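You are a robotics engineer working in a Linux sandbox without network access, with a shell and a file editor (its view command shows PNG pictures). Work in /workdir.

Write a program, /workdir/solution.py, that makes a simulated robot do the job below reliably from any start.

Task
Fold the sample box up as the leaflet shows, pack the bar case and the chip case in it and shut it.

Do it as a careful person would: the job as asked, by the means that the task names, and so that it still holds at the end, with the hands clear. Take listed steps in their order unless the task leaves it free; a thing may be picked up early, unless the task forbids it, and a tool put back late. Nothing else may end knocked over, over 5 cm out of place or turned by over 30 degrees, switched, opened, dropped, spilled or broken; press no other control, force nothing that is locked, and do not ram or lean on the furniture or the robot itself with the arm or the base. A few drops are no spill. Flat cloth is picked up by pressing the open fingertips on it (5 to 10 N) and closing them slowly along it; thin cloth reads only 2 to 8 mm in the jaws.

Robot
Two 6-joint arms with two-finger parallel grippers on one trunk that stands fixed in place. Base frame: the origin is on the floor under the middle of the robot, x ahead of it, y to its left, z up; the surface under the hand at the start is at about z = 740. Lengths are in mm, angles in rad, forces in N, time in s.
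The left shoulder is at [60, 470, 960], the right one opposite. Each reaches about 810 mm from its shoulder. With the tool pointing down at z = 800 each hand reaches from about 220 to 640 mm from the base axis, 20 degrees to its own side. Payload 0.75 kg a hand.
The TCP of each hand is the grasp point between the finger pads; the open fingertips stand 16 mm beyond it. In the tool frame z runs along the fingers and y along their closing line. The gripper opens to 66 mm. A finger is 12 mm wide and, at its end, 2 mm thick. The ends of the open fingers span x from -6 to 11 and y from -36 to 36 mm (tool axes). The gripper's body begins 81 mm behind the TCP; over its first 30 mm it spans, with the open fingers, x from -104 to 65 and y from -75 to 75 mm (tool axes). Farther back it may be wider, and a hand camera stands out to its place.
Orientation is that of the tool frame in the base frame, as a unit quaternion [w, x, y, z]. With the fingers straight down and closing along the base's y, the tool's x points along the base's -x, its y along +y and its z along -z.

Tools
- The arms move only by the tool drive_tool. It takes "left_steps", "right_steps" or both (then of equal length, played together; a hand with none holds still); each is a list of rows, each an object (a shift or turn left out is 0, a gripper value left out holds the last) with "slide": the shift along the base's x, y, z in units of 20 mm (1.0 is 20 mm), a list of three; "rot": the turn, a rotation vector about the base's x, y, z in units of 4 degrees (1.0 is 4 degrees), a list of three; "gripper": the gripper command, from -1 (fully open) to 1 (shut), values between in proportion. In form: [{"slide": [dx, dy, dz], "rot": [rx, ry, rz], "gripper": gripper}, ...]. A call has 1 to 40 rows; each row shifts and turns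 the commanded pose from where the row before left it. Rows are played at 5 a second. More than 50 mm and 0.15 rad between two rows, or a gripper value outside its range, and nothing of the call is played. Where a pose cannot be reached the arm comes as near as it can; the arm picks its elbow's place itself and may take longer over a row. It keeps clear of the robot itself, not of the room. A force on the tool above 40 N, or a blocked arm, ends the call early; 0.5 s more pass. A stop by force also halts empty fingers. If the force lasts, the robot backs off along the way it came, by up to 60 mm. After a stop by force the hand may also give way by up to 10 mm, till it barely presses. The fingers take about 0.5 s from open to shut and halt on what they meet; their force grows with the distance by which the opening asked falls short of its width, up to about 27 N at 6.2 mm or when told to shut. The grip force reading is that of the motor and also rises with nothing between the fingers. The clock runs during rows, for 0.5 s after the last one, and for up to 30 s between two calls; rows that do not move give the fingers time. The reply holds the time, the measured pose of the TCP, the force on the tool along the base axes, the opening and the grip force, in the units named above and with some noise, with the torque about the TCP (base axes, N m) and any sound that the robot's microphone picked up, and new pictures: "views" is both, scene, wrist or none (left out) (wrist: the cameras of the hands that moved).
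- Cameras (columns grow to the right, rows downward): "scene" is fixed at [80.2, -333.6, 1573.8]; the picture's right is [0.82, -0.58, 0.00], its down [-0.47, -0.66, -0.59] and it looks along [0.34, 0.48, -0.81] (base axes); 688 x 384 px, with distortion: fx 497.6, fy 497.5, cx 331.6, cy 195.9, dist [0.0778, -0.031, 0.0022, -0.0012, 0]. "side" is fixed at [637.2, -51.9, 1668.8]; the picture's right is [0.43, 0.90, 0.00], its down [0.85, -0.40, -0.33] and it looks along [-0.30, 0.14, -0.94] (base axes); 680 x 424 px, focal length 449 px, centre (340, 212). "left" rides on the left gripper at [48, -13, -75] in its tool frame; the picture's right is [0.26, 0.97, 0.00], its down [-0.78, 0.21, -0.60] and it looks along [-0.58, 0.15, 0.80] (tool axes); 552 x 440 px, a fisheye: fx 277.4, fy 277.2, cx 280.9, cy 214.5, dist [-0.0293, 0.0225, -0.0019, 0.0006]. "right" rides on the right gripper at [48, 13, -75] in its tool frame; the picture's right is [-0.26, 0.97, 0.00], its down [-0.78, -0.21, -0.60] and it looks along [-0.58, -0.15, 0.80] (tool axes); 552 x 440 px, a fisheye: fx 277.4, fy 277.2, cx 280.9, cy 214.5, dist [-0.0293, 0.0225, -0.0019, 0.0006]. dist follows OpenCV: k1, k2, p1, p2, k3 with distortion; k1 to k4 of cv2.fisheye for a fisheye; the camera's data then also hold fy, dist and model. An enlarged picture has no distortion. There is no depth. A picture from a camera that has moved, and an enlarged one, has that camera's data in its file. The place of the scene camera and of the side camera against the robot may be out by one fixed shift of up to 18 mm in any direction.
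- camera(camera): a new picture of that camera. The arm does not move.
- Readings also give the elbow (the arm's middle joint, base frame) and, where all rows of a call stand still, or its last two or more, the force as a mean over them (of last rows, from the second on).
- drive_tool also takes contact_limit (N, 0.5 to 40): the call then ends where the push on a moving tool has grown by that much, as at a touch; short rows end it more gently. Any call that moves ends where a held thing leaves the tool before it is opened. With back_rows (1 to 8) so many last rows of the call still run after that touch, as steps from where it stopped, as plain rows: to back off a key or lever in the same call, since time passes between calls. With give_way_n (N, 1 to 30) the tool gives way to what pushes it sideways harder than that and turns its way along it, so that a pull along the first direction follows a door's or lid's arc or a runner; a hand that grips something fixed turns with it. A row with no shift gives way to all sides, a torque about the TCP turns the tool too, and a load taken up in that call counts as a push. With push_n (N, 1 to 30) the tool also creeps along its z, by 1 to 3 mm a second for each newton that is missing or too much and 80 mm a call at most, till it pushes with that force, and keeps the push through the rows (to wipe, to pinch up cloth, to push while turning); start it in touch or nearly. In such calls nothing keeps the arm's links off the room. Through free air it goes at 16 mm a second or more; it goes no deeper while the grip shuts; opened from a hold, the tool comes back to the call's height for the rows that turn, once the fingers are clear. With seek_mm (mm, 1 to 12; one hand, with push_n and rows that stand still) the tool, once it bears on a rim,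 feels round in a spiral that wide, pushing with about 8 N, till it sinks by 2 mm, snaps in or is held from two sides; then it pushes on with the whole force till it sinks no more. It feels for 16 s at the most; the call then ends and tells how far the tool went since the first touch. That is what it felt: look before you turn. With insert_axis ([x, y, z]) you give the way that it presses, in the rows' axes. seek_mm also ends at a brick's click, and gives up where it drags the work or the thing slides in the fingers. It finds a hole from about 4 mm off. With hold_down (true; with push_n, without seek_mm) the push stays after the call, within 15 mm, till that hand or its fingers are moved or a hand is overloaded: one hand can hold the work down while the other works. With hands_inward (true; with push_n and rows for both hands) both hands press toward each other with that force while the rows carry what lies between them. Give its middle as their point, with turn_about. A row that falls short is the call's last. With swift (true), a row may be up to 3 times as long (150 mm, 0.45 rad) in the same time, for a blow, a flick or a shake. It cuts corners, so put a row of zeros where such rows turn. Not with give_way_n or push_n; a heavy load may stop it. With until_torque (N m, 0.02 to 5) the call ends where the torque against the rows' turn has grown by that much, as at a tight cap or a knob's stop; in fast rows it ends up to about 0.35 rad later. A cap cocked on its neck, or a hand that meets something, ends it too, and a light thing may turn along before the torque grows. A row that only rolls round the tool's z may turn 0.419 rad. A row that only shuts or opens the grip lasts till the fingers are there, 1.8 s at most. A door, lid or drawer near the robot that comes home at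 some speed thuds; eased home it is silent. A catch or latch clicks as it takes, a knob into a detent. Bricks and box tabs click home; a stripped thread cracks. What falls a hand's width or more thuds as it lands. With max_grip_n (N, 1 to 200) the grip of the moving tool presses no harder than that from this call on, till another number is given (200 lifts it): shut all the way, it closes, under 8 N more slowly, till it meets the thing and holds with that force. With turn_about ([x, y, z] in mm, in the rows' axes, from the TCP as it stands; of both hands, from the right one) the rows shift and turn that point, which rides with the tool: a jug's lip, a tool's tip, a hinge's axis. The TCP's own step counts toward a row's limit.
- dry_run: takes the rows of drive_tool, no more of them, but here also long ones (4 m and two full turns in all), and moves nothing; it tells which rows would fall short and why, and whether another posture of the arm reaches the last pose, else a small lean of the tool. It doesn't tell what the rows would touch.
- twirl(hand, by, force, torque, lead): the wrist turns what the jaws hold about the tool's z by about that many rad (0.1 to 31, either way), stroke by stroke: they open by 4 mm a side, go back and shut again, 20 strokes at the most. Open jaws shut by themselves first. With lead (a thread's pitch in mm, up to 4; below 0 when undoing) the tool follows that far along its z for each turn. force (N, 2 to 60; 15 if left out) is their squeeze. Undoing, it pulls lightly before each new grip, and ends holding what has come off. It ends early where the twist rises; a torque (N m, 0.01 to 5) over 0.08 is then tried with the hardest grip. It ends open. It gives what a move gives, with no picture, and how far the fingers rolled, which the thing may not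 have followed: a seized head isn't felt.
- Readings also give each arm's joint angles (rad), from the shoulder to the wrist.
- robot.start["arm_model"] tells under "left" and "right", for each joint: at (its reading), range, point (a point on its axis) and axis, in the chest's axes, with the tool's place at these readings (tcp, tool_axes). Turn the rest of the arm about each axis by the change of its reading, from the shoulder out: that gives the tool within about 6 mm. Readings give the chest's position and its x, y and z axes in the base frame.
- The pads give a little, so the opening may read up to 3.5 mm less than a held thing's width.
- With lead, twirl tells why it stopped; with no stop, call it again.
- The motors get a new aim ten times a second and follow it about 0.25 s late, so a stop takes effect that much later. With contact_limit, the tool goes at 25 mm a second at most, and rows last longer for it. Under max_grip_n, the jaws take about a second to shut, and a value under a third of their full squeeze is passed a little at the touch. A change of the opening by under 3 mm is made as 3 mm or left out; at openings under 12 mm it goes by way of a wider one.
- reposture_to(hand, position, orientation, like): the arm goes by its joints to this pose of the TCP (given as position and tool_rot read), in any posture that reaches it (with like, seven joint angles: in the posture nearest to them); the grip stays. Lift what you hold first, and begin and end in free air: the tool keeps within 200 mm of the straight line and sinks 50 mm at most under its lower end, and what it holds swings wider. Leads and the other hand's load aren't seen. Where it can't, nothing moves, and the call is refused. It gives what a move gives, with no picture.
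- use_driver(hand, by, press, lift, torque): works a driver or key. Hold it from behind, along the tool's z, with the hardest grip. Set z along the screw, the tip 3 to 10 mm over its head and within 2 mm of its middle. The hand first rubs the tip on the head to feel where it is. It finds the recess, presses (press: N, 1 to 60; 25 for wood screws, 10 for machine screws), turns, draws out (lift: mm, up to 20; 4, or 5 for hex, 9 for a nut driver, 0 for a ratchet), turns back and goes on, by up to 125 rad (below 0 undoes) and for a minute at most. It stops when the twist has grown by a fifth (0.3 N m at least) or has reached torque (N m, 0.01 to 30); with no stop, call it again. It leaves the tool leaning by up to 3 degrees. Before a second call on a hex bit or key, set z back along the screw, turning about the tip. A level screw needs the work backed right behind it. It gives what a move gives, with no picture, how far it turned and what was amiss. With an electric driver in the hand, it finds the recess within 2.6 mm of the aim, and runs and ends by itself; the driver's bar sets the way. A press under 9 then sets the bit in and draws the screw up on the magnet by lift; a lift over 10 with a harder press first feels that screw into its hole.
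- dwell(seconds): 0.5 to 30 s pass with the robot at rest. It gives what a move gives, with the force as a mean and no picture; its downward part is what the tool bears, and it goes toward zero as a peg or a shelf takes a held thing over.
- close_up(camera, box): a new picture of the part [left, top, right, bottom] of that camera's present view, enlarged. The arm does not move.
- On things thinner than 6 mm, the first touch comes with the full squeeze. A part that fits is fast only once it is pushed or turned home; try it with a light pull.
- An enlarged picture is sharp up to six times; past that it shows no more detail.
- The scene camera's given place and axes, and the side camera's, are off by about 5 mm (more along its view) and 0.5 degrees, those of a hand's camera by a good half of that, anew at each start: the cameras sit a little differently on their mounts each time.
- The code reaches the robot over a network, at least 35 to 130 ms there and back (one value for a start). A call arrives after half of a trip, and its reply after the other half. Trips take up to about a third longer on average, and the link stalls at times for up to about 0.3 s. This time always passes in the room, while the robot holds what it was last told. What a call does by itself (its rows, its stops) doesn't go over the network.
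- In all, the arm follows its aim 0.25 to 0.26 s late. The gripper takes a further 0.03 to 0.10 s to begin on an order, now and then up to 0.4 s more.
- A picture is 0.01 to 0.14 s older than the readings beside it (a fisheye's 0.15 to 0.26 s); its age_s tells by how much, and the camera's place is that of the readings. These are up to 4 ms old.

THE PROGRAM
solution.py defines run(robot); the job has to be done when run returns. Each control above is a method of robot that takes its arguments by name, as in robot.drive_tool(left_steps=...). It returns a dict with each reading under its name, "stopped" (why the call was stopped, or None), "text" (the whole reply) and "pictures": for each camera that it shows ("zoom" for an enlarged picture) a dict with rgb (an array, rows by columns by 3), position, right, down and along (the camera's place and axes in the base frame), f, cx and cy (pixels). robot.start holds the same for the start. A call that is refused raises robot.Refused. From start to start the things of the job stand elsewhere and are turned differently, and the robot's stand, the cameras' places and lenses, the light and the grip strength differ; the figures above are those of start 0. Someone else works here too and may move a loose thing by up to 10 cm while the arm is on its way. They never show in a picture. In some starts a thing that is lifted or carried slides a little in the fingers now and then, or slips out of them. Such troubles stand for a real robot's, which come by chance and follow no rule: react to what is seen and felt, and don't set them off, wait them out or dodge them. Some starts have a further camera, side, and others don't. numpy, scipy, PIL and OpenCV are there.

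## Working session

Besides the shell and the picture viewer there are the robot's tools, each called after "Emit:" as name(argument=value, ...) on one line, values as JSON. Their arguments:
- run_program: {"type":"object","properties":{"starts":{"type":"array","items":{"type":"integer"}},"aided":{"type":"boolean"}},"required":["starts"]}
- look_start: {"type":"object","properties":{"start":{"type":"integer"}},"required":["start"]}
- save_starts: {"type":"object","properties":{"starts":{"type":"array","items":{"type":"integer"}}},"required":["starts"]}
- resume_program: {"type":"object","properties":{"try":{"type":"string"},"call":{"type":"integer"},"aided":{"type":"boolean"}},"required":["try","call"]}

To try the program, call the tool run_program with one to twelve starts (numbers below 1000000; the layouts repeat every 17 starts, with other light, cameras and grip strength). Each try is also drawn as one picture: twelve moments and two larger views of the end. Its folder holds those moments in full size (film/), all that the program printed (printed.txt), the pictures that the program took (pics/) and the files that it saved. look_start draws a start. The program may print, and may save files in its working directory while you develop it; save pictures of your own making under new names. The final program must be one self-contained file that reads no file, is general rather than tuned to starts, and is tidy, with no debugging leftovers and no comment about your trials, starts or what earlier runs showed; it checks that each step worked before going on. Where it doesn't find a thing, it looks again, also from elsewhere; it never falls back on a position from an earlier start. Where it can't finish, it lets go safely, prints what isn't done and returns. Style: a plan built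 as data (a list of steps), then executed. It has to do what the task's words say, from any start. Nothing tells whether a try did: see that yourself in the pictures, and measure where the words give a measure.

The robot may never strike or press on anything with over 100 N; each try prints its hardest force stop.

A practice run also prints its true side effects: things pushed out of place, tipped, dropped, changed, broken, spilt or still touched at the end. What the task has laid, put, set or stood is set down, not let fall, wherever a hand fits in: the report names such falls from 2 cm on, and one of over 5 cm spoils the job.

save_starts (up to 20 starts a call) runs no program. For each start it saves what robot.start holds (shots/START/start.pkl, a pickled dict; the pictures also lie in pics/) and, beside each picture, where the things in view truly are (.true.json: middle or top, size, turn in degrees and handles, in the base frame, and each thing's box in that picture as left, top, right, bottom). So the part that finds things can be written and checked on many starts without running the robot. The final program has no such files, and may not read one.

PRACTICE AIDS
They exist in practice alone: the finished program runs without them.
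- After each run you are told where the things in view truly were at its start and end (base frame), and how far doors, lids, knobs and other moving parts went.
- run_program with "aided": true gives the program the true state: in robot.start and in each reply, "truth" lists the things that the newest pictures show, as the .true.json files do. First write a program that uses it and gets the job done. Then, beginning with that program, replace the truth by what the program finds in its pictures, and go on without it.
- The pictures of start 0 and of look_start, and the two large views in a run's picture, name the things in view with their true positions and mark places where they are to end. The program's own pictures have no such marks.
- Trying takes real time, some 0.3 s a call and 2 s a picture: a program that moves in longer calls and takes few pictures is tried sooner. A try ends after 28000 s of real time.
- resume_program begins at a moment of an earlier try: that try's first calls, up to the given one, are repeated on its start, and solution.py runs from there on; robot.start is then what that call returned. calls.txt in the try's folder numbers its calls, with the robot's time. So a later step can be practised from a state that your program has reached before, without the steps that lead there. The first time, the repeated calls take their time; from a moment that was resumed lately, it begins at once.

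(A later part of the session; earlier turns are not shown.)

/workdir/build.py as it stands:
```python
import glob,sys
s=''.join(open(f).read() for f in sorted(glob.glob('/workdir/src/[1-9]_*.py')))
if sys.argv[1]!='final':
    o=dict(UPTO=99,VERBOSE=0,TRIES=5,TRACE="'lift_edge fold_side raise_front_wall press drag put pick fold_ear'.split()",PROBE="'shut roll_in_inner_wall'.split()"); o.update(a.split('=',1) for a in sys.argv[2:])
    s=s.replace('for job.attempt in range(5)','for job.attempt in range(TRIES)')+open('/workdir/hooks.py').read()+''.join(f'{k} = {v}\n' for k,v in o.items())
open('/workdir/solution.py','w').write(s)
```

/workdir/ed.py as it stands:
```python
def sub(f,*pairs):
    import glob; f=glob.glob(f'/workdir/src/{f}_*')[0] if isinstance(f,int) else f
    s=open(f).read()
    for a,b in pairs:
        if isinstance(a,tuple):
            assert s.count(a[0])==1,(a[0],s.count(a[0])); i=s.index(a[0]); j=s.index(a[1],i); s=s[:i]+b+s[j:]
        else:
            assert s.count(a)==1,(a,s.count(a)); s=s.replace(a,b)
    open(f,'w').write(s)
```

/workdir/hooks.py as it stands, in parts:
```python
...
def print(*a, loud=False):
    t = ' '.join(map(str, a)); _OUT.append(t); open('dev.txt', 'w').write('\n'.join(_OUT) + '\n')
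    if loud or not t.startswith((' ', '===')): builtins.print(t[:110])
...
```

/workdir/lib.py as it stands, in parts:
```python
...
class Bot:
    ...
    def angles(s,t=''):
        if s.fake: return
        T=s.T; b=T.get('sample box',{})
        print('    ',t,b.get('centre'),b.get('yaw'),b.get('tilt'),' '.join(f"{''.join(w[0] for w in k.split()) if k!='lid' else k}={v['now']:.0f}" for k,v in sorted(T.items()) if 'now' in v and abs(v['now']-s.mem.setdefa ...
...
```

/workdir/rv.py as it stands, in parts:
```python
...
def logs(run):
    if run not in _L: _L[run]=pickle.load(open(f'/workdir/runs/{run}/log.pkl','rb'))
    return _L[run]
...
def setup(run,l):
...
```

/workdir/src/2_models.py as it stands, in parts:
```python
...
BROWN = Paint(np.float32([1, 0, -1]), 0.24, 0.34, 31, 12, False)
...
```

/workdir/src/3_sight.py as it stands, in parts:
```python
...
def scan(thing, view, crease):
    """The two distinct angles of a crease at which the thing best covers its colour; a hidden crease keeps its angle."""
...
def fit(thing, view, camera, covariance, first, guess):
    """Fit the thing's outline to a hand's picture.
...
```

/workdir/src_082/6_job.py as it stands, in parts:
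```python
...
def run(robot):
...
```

Emit:
run_program(starts=[316,314,808080], aided=true)

```text
start 316: the program ran to its end; ended at 991 s after 516 calls; force stops 0; side effects: none; picture: runs/084_start316/film.png
truly, at the start (base frame, mm): sample box middle [464.0, 90.0, 741.0], turned -26.0 degrees; bar case middle [354.0, -173.0, 748.0], turned -145.0 degrees; sample box inside top [465.0, 92.0, 743.0], turned -26.0 degrees; chip case middle [600.0, -103.0, 748.0], turned -177.0 degrees; sample box left back ear middle [410.0, 209.0, 741.0], turned to 0.0 degrees (shut 90.0, open 0.0); sample box left side middle [374.0, 134.0, 741.0], turned to -0.0 degrees (shut 90.0, open 0.0); sample box back wall middle [502.0, 168.0, 741.0], turned to -0.0 degrees (shut 90.0, open 0.0); sample box left front ear middle [338.0, 60.0, 741.0], turned to -0.0 degrees (shut 90.0, open 0.0); sample box left lid wing middle [460.0, 280.0, 741.0], turned to 0.0 degrees (shut 90.0, open 0.0); sample box lid middle [537.0, 240.0, 741.0], turned to -0.0 degrees (shut 90.0, open 0.0); sample box front wall middle [427.0, 13.0, 741.0], turned to -0.0 degrees (shut 90.0, open 0.0); sample box wall top middle [413.0, -16.0, 741.0], turned to -0.0 degrees (shut 90.0, open 0.0); sample box right back ear middle [591.0, 121.0, 741.0], turned to 0.0 degrees (shut 90.0, open 0.0); sample box right side middle [555.0, 46.0, 741.0], turned to -0.0 degrees (shut 90.0, open 0.0); sample box inner wall middle [399.0, -45.0, 741.0], turned to -0.0 degrees (shut 90.0, open 0.0); sample box lid flap middle [570.0, 308.0, 741.0], turned to -0.0 degrees (shut 90.0, open 0.0)
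truly, at the end (base frame, mm): sample box wall top middle [370.0, -77.0, 799.0], turned to 94.9 degrees (shut 90.0, open 0.0); sample box front wall middle [370.0, -81.0, 771.0], turned to 89.5 degrees (shut 90.0, open 0.0); sample box inner wall middle [370.0, -73.0, 770.0], turned to 84.4 degrees (shut 90.0, open 0.0); sample box back wall middle [372.0, 34.0, 771.0], turned to 88.0 degrees (shut 90.0, open 0.0); sample box left back ear middle [330.0, 31.0, 771.0], turned to 89.6 degrees (shut 90.0, open 0.0); sample box lid middle [371.0, -17.0, 798.0], turned to 93.9 degrees (shut 90.0, open 0.0); sample box left lid wing middle [306.0, -17.0, 778.0], turned to 95.1 degrees (shut 90.0, open 0.0); sample box left side middle [299.0, -22.0, 771.0], turned to 89.8 degrees (shut 90.0, open 0.0); sample box right side middle [443.0, -25.0, 771.0], turned to 89.8 degrees (shut 90.0, open 0.0)
truly, parts that move: sample box left back ear turns from 90 (shut) to 0 (open) degrees: 0 at the start, -27.8 to 153.5 on the way, 89.6 at the end; sample box left side turns from 90 (shut) to 0 (open) degrees: -0 at the start, -0 to 148.2 on the way, 89.8 at the end; sample box back wall turns from 90 (shut) to 0 (open) degrees: -0 at the start, -1.4 to 90.5 on the way, 88 at the end; sample box left front ear turns from 90 (shut) to 0 (open) degrees: -0 at the start, -27.6 to 153.3 on the way, 89.6 at the end; sample box left lid wing turns from 90 (shut) to 0 (open) degrees: 0 at the start, -0.1 to 160.5 on the way, 95.1 at the end; sample box lid turns from 90 (shut) to 0 (open) degrees: -0 at the start, -2.1 to 93.9 on the way, 93.9 at the end; sample box front wall turns from 90 (shut) to 0 (open) degrees: -0 at the start, -3.2 to 90.5 on the way, 89.5 at the end; sample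 box wall top turns from 90 (shut) to 0 (open) degrees: -0 at the start, -0.9 to 97 on the way, 94.9 at the end

start 314: the program ran to its end; ended at 972 s after 541 calls; force stops 0; side effects: none; picture: runs/084_start314/film.png
truly, at the start (base frame, mm): sample box middle [306.0, 80.0, 741.0], turned -22.0 degrees; bar case middle [371.0, -176.0, 748.0], turned 140.0 degrees; sample box inside top [307.0, 81.0, 743.0], turned -22.0 degrees; chip case middle [514.0, -49.0, 748.0], turned -119.0 degrees; sample box back wall middle [338.0, 159.0, 741.0], turned to -0.0 degrees (shut 90.0, open 0.0); sample box right side middle [399.0, 42.0, 741.0], turned to -0.0 degrees (shut 90.0, open 0.0); sample box right back ear middle [430.0, 119.0, 741.0], turned to 0.0 degrees (shut 90.0, open 0.0); sample box front wall middle [274.0, 0.0, 741.0], turned to -0.0 degrees (shut 90.0, open 0.0); sample box left side middle [213.0, 117.0, 741.0], turned to -0.0 degrees (shut 90.0, open 0.0); sample box left back ear middle [244.0, 194.0, 741.0], turned to 0.0 degrees (shut 90.0, open 0.0); sample box lid middle [368.0, 234.0, 741.0], turned to -0.0 degrees (shut 90.0, open 0.0); sample box right front ear middle [368.0, -35.0, 741.0], turned to -0.0 degrees (shut 90.0, open 0.0); sample box right lid wing middle [450.0, 204.0, 741.0], turned to 0.0 degrees (shut 90.0, open 0.0); sample box wall top middle [262.0, -30.0, 741.0], turned to -0.0 degrees (shut 90.0, open 0.0); sample box left front ear middle [182.0, 41.0, 741.0], turned to -0.0 degrees (shut 90.0, open 0.0); sample box left lid wing middle [288.0, 269.0, 741.0], turned to 0.0 degrees (shut 90.0, open 0.0)
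truly, at the end (base frame, mm): sample box wall top middle [356.0, -62.0, 799.0], turned to 94.9 degrees (shut 90.0, open 0.0); sample box front wall middle [356.0, -65.0, 771.0], turned to 89.5 degrees (shut 90.0, open 0.0); sample box inner wall middle [356.0, -58.0, 770.0], turned to 84.3 degrees (shut 90.0, open 0.0); sample box back wall middle [354.0, 49.0, 771.0], turned to 88.1 degrees (shut 90.0, open 0.0); sample box left back ear middle [312.0, 44.0, 771.0], turned to 89.5 degrees (shut 90.0, open 0.0); leaflet middle [634.0, 246.0, 873.0], turned -77.0 degrees; sample box lid middle [355.0, -2.0, 796.0], turned to 95.5 degrees (shut 90.0, open 0.0); sample box left side middle [283.0, -10.0, 771.0], turned to 89.8 degrees (shut 90.0, open 0.0); sample box left lid wing middle [289.0, -4.0, 776.0], turned to 93.6 degrees (shut 90.0, open 0.0); sample box right lid wing middle [421.0, -2.0, 776.0], turned to 93.0 degrees (shut 90.0, open 0.0); sample box right side middle [426.0, -7.0, 771.0], turned to 89.8 degrees (shut 90.0, open 0.0)
truly, parts that move: sample box back wall turns from 90 (shut) to 0 (open) degrees: -0 at the start, -0.5 to 90.5 on the way, 88.1 at the end; sample box right side turns from 90 (shut) to 0 (open) degrees: -0 at the start, -0 to 143.9 on the way, 89.8 at the end; sample box right back ear turns from 90 (shut) to 0 (open) degrees: 0 at the start, -16.1 to 153.6 on the way, 89.5 at the end; sample box front wall turns from 90 (shut) to 0 (open) degrees: -0 at the start, -5 to 90.5 on the way, 89.5 at the end; sample box left side turns from 90 (shut) to 0 (open) degrees: -0 at the start, -0 to 146.8 on the way, 89.8 at the end; sample box left back ear turns from 90 (shut) to 0 (open) degrees: 0 at the start, -23.9 to 153.7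 on the way, 89.5 at the end; sample box lid turns from 90 (shut) to 0 (open) degrees: -0 at the start, -0.1 to 95.5 on the way, 95.5 at the end; sample box right front ear turns from 90 (shut) to 0 (open) degrees: -0 at the start, -15.8 to 154.1 on the way, 89.6 at the end

start 808080: the program ran to its end; ended at 904 s after 513 calls; force stops 0; side effects: none; picture: runs/084_start808080/film.png
truly, at the start (base frame, mm): sample box middle [371.0, 103.0, 741.0], turned -3.0 degrees; bar case middle [460.0, -229.0, 748.0], turned 35.0 degrees; sample box inside top [371.0, 105.0, 743.0], turned -3.0 degrees; chip case middle [613.0, -116.0, 748.0], turned 148.0 degrees; sample box inner wall middle [363.0, -47.0, 741.0], turned to -0.0 degrees (shut 90.0, open 0.0); sample box wall top middle [365.0, -15.0, 741.0], turned to -0.0 degrees (shut 90.0, open 0.0); sample box left side middle [271.0, 108.0, 741.0], turned to -0.0 degrees (shut 90.0, open 0.0); sample box left front ear middle [266.0, 26.0, 741.0], turned to -0.0 degrees (shut 90.0, open 0.0); sample box left back ear middle [275.0, 191.0, 741.0], turned to 0.0 degrees (shut 90.0, open 0.0); sample box front wall middle [367.0, 17.0, 741.0], turned to -0.0 degrees (shut 90.0, open 0.0); sample box right front ear middle [467.0, 15.0, 741.0], turned to -0.0 degrees (shut 90.0, open 0.0); sample box back wall middle [376.0, 189.0, 741.0], turned to -0.0 degrees (shut 90.0, open 0.0); sample box left lid wing middle [293.0, 276.0, 741.0], turned to 0.0 degrees (shut 90.0, open 0.0); sample box right side middle [472.0, 98.0, 741.0], turned to -0.0 degrees (shut 90.0, open 0.0); sample box lid middle [380.0, 269.0, 741.0], turned to -0.0 degrees (shut 90.0, open 0.0); sample box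 right back ear middle [476.0, 180.0, 741.0], turned to 0.0 degrees (shut 90.0, open 0.0)
truly, at the end (base frame, mm): sample box wall top middle [353.0, -69.0, 799.0], turned to 94.5 degrees (shut 90.0, open 0.0); sample box front wall middle [353.0, -73.0, 771.0], turned to 89.6 degrees (shut 90.0, open 0.0); sample box inner wall middle [353.0, -66.0, 770.0], turned to 84.7 degrees (shut 90.0, open 0.0); sample box lid flap middle [354.0, -61.0, 770.0], turned to 84.8 degrees (shut 90.0, open 0.0); sample box left back ear middle [319.0, 40.0, 771.0], turned to 89.5 degrees (shut 90.0, open 0.0); sample box back wall middle [361.0, 41.0, 771.0], turned to 88.0 degrees (shut 90.0, open 0.0); sample box lid middle [357.0, -9.0, 797.0], turned to 95.0 degrees (shut 90.0, open 0.0); sample box left lid wing middle [292.0, -6.0, 777.0], turned to 94.2 degrees (shut 90.0, open 0.0); sample box left side middle [286.0, -11.0, 771.0], turned to 89.8 degrees (shut 90.0, open 0.0); sample box right lid wing middle [423.0, -15.0, 777.0], turned to 94.0 degrees (shut 90.0, open 0.0); sample box right side middle [428.0, -21.0, 771.0], turned to 89.8 degrees (shut 90.0, open 0.0); leaflet middle [740.0, 193.0, 873.0], turned -73.0 degrees
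truly, parts that move: sample box inner wall turns from 90 (shut) to 0 (open) degrees: -0 at the start, -0 to 105.3 on the way, 84.7 at the end; sample box wall top turns from 90 (shut) to 0 (open) degrees: -0 at the start, -0.9 to 97.6 on the way, 94.5 at the end; sample box left side turns from 90 (shut) to 0 (open) degrees: -0 at the start, -0 to 148.1 on the way, 89.8 at the end; sample box left front ear turns from 90 (shut) to 0 (open) degrees: -0 at the start, -27.5 to 153.1 on the way, 89.6 at the end; sample box left back ear turns from 90 (shut) to 0 (open) degrees: 0 at the start, -27.8 to 153.5 on the way, 89.5 at the end; sample box front wall turns from 90 (shut) to 0 (open) degrees: -0 at the start, -1.8 to 90.5 on the way, 89.6 at the end; sample box right front ear turns from 90 (shut) to 0 (open) degrees: -0 at the start, -14.8 to 153.6 on the way, 89.6 at the end; sample box back wall turns from 90 (shut) to 0 (open) degrees: -0 at the start, -0.6 to 90.5 on the way, 88 at the end
```

```bash
cd /workdir; cat cmp.txt; grep -h " ns=\| fs=" runs/084_start316/dev.txt | cut -c1-150 | head -4; sed -n '/=== 20/,$p' runs/084_start314/dev.txt | grep -v "^  \[" | cut -c1-100 | tail -28; grep -h "f=" runs/084*/dev.txt | grep -o "\[[0-9]*\]. sam\| f=[0-9/-]*" | grep f= | tr '\n' ' '
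```

```text
back wall        108 scan rms [1.7 1.6] min [-6.6 -6.6] max [3.8 4.5] against [0.6 0.5] [21. 21.] found 85.0 fit err [-3.8 -1.3  1.6]
far back ear     24 scan rms [2.1 1.9] min [-1.8 -1.8] max [8.3 8.3] against [0.2 0.2] [5. 5.] found 122.0 fit err [-0.9  3.1 10.7]
far front ear    17 scan rms [1.1 1.1] min [-2. -2.] max [3.9 3.9] against [0. 0.] [0. 0.] found 106.0 fit err [-0.4  0.5  1.5]
far side         30 scan rms [ 9.3 12.1] min [-12.9 -12.9] max [27.7 32.5] against [0.6 0.6] [16. 16.] found 72.0 fit err [-0.8  0.2  2. ]
far wing         15 scan rms [2.2 2.2] min [0. 0.] max [4.9 4.9] against [0. 0.] [0. 0.] found 111.0 fit err [-0.9 -0.4  0.1]
flap             29 scan rms [4.9 4.9] min [-15.3 -15.3] max [4.3 3.5] against [0.7 0.6] [19. 17.] found 62.0 fit err [-0.6  0.2  1.1]
front wall       30 scan rms [1.4 1.7] min [-4.6 -4.6] max [5.  5.4] against [0. 0.] [0. 0.] found 101.0 fit err [-1.7 -1.   0.5]
inner wall       15 scan rms [8.8 6.2] min [-10.2 -10.2] max [25.3  0.3] against [0. 0.] [0. 0.] found 37.0 fit err [-1.7 -0.2  1. ]
lid              14 scan rms [0. 0.] min [0. 0.] max [0. 0.] against [0. 0.] [0. 0.] found 101.0 fit err [-3.6 -2.7  1.7]
near front ear   15 scan rms [0. 0.] min [0. 0.] max [0. 0.] against [0. 0.] [0. 0.] found 116.0 fit err [-0.4  0.   0.6]
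near side        30 scan rms [4.5 4.5] min [-7.4 -7.4] max [13. 13.] against [0. 0.] [0. 0.] found 77.0 fit err [-1.6 -0.6  0.7]
near wing        15 scan rms [0. 0.] min [0. 0.] max [0. 0.] against [0. 0.] [0. 0.] found 211.0 fit err [-3.9 -3.  22.8]
  [162]l sam 140/0 mv[-0.7  0.3  0.4] d[-8.2  9.5  1.2] ns=13/14
  [169]l sam 125/0 mv[ 2.5 -0.4 -1.1] d[-6.7  9.2  0.2] ns=90/88 nbe=-8/-12 nfe=-15/-12
  [198]l sam 100/0 mv[ 1.5  1.7 -0.3] d[-5.8  4.7  0.2] ns=86/87 nbe=-12/-12 nfe=-11/-12
  [207]l sam 85/0 mv[-2.4  4.   0.8] d[-6.2  8.7 -0. ] fs=13/12 nbe=-12/-12 nfe=-11/-12
    [506]l shut:18 e[-0.2  0.6  4. ] F[ 6 -4  1] w0.0/18.4
    [507]l shut:19 e[-0.8  2.3 -8. ] F[-4  4  5] w0.0/18.2
    [508]l shut:20 e[ 2.3  2.2 -1.2] F[-6  7  3] w0.0/18.5
    [509]l shut:21 e[ 3.9 -0.9  2.4] F[ 0  1 -4] w0.0/18.1
    [510]l shut:22 e[-2.   0.   3.4] F[-6  8  2] w0.0/18.4
       box 355 -8 743 1.0 2 bw=90 ffe=90 fs=90 fw=95 f=53 fw=90 iw=84 lid=44 nfe=90 ns=90 nw=95 wt=9
    [512]l shut:23 e[-1.6  1.2 -5.8] F[ 0 -1  5] w64.7/1.2
       box 355 -8 742 1.0 1 fbe=91 lid=54 nbe=90
    [514]r shut:25 e[-0.4  0.9 -3.2] F[-1  0 -6] w56.1/0.0
       box 355 -11 741 0.0 0 lid=52
    [516]r shut:26 e[1.4 1.9 1.4] F[-4 -5  3] w56.1/0.0
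       box 355 -11 741 0.0 0 
    [518]r shut:27 e[-1.3  1.1  0.6] F[0 0 3] w56.1/0.1
       box 355 -11 741 0.0 0 
    [520]r shut:28 e[ 3.5 -1.5  3.5] F[ -5 -11   6] w56.1/0.0
       box 358 -7 742 1.0 0 bw=84 fbe=89 f=101 lid=66
    [522]l both e[ 0.9  4.2 -7.6] F[-7 14  6]
    [522]r both e[ 3.2 -1.   3.8] F[ 3 -4  0]
       box 357 -5 741 1.0 0 bw=87 fw=93 f=95 lid=81 nw=94
    [524]r shut:34 e[ 0.9 -0.5 -4. ] F[ 6  3 -6] w56.1/0.1
       box 355 -8 741 1.0 0 
    [526]l shut:35 e[-2.5  0.9 -2.5] F[-5  8 10] w64.9/0.5
       box 355 -8 741 1.0 0 bw=90 fbe=91 f=87 lid=93
    [529]l shut:37 e[-1.6  0.9 -5.3] F[ 5 -6 -6] w64.5/0.0
       box 355 -9 742 1.0 0 bw=88 fbe=90 f=84 lid=96
    [531]l shut:38 e[-2.3  0.2 -3.9] F[-1  1 -5] w64.5/0.1
       box 355 -9 742 1.0 0 
=== 21 shut the box | call 541 t 972
 f=16/16  f=53/53  f=53  f=101  f=95  f=87  f=84  f=14/12  f=55/54  f=54  f=121  f=138  f=101  f=87  f=16/16  f=54/54  f=54  f=122  f=142  f=99  f=87  f=85 
```

```bash
cd /workdir; for r in 316 808080; do sed -n '/=== 20/,$p' runs/084_start$r/dev.txt | grep -v "^  \[" | cut -c1-100 | sed -n '/shut:23/,/shut:35/p' | grep -v "shut:2[56]"; done; grep -ho "f=1[0-9][0-9]" runs/07[5-9]*/dev.txt | sort | uniq -c | tr '\n' ' '
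```

```text
    [487]l shut:23 e[-2.6  0.4 -4.9] F[ 1 -1  5] w64.3/0.3
       box 370 -23 743 -2.0 1 fbe=90 lid=51 nbe=90
       box 370 -25 741 -2.0 0 lid=50
       box 370 -25 741 -2.0 0 
    [493]r shut:27 e[0.4 0.5 0.8] F[2 2 2] w55.8/0.0
       box 370 -25 741 -2.0 0 
    [495]r shut:28 e[0.7 0.1 0.7] F[ -4 -10   4] w55.8/0.1
       box 371 -23 741 -1.0 0 bw=84 f=121 lid=62
    [497]l both e[-1.7  0.6 -3.4] F[-4  8  7]
    [497]r both e[-1.3  0.8  0.9] F[ 2 -1 -2]
       box 371 -23 741 -1.0 0 bw=89 f=138 lid=72
    [499]r shut:34 e[-0.7  0.3 -1.2] F[ 6  5 -7] w55.8/0.0
       box 371 -23 741 -1.0 0 f=101
    [501]l shut:35 e[-3.7  1.6 -3.5] F[-6  7  8] w64.4/1.3
    [484]l shut:23 e[-1.3  1.1 -4.1] F[-1  0  4] w64.0/0.7
       box 356 -16 741 -4.0 0 fbe=90 lid=47 nbe=90
       box 356 -17 741 -4.0 0 
       box 356 -17 741 -4.0 0 
    [490]r shut:27 e[1.6 2.3 2.5] F[2 2 2] w55.9/0.1
       box 356 -17 741 -4.0 0 
    [492]r shut:28 e[-0.2  1.3  2.6] F[-4 -8  4] w55.9/0.0
       box 357 -15 741 -4.0 0 bw=83 f=122 lid=61
    [494]l both e[-0.3  2.4 -4.7] F[-2  6  8]
    [494]r both e[-3.2  1.9  1.9] F[ 3 -1 -4]
       box 357 -15 741 -4.0 0 bw=87 f=142 lid=75
    [496]r shut:34 e[-2.1  1.9  1.7] F[ 5  4 -5] w55.9/0.1
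       box 357 -15 741 -4.0 0 f=99
    [498]l shut:35 e[-2.2  1.  -3.3] F[-6  6  8] w64.2/0.6
      1 f=129       1 f=130       1 f=134       1 f=136       1 f=146 
```

```bash
cd /workdir; PYTHONPATH=. python3 - <<'E'
from ed import sub
sub(6,("(155, 106, 30), (159, 102, 25)]","(155, 102, 31), (159, 88, 27)]"))
E
cat > cmp2.py <<'E'
from rv import *
import glob,multiprocessing as mp
def one(run):
    R=[]
    for l in logs(run)[0]:
        if l['name']!='sample box': continue
        cs=[c for c,d in l['doubts'].items() if d==8 and c in l['ta'] and 'side' in c]
        if not cs: continue
        c=cs[0]; out=[]
        for p in (BROWN._replace(share_in_shade=.24),BROWN):
            t,v,cam,prior=setup(run,l); t.paint=p; t.angles[c]=87 if l['ta'][c]>50 else 13
            t.angles[c],ru=scan(t,v,c); a=fit(t,v,cam,prior,np.zeros(3),{}); b=fit(t,v,cam,prior,np.zeros(3),{c:ru})
            r=b if b.found-2*b.against>a.found-2*a.against+25 else a
            out+=[t.angles[c],ru,round(r.angles.get(c,-99)),a.found-2*a.against,b.found-2*b.against]
        R.append((run[-9:],l['n'],c,round(l['ta'][c]),*map(int,out)))
    return R
if __name__=='__main__':
    runs=[d[5:-8] for d in sorted(glob.glob('runs/07[7-9]*/log.pkl')+glob.glob('runs/084*/log.pkl'))]
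    with mp.Pool(2) as p: R=sum(p.map(one,runs,1),[])
    print(len(R))
    for r in R:
        if max(abs(r[4]-r[3]),abs(r[9]-r[3]))>11 or max(abs(r[6]-r[3]),abs(r[11]-r[3]))>2.5: print(*r)
E
OMP_NUM_THREADS=1 OPENBLAS_NUM_THREADS=1 timeout 570 python3 cmp2.py
```

```text
128
7_start68 164 near side 12 25 55 12 168 75 25 55 12 168 75
7_start68 211 far side 12 0 45 11 102 34 0 45 11 102 34
7_start69 208 far side 12 0 45 12 99 25 0 45 12 99 25
7_start70 193 far side 13 0 45 12 102 30 45 0 12 30 102
7_start71 223 near side 87 87 115 90 132 105 87 115 90 132 105
7_start72 260 far side 12 40 0 12 40 99 40 0 12 40 99
7_start74 200 far side 12 0 40 12 107 46 0 40 12 107 46
7_start75 237 far side 13 0 40 12 104 47 0 40 12 104 47
7_start76 185 near side 12 13 40 12 137 75 25 55 12 137 68
7_start77 182 near side 13 25 55 13 140 91 25 55 13 140 91
7_start78 264 far side 12 0 45 12 95 23 0 45 12 95 23
7_start79 187 far side 12 0 45 12 106 33 45 0 12 33 106
7_start83 165 near side 13 25 55 13 164 73 25 55 13 164 73
8_start81 114 near side 13 13 40 13 165 165 30 0 14 165 166
8_start81 164 far side 13 0 40 12 97 37 0 40 12 97 37
8_start82 206 far side 13 0 40 12 100 53 0 40 12 100 53
8_start84 173 near side 12 25 55 12 159 65 25 55 12 159 65
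8_start84 222 far side 13 0 40 12 99 43 0 40 12 99 43
8_start85 207 far side 12 0 45 12 100 31 0 45 12 100 31
8_start86 153 near side 12 20 50 12 162 110 25 55 12 162 71
8_start88 245 far side 13 0 35 13 85 87 0 35 13 85 87
8_start94 255 far side 12 0 40 11 87 31 0 45 11 87 30
9_start87 189 far side 12 0 45 12 101 27 0 45 12 101 27
9_start92 233 far side 13 0 45 13 111 47 0 45 13 111 47
9_start95 229 far side 12 0 45 12 98 33 0 45 12 98 33
9_start96 253 far side 12 0 40 12 107 53 0 40 12 107 53
_start314 216 far side 12 0 45 12 100 23 0 45 12 100 23
_start316 169 near side 88 70 40 76 88 95 87 115 90 127 102
art808080 193 far side 13 0 45 12 99 24 0 45 12 99 24
```

```bash
cd /workdir; python3 build.py dev "PROBE=['shut']" "TRACE=[]"; python3 -c "print([(s,s%17) for s in (321,338,317,318,319,322,324,327)])"
```

```text
[(321, 15), (338, 15), (317, 11), (318, 12), (319, 13), (322, 16), (324, 1), (327, 4)]
```

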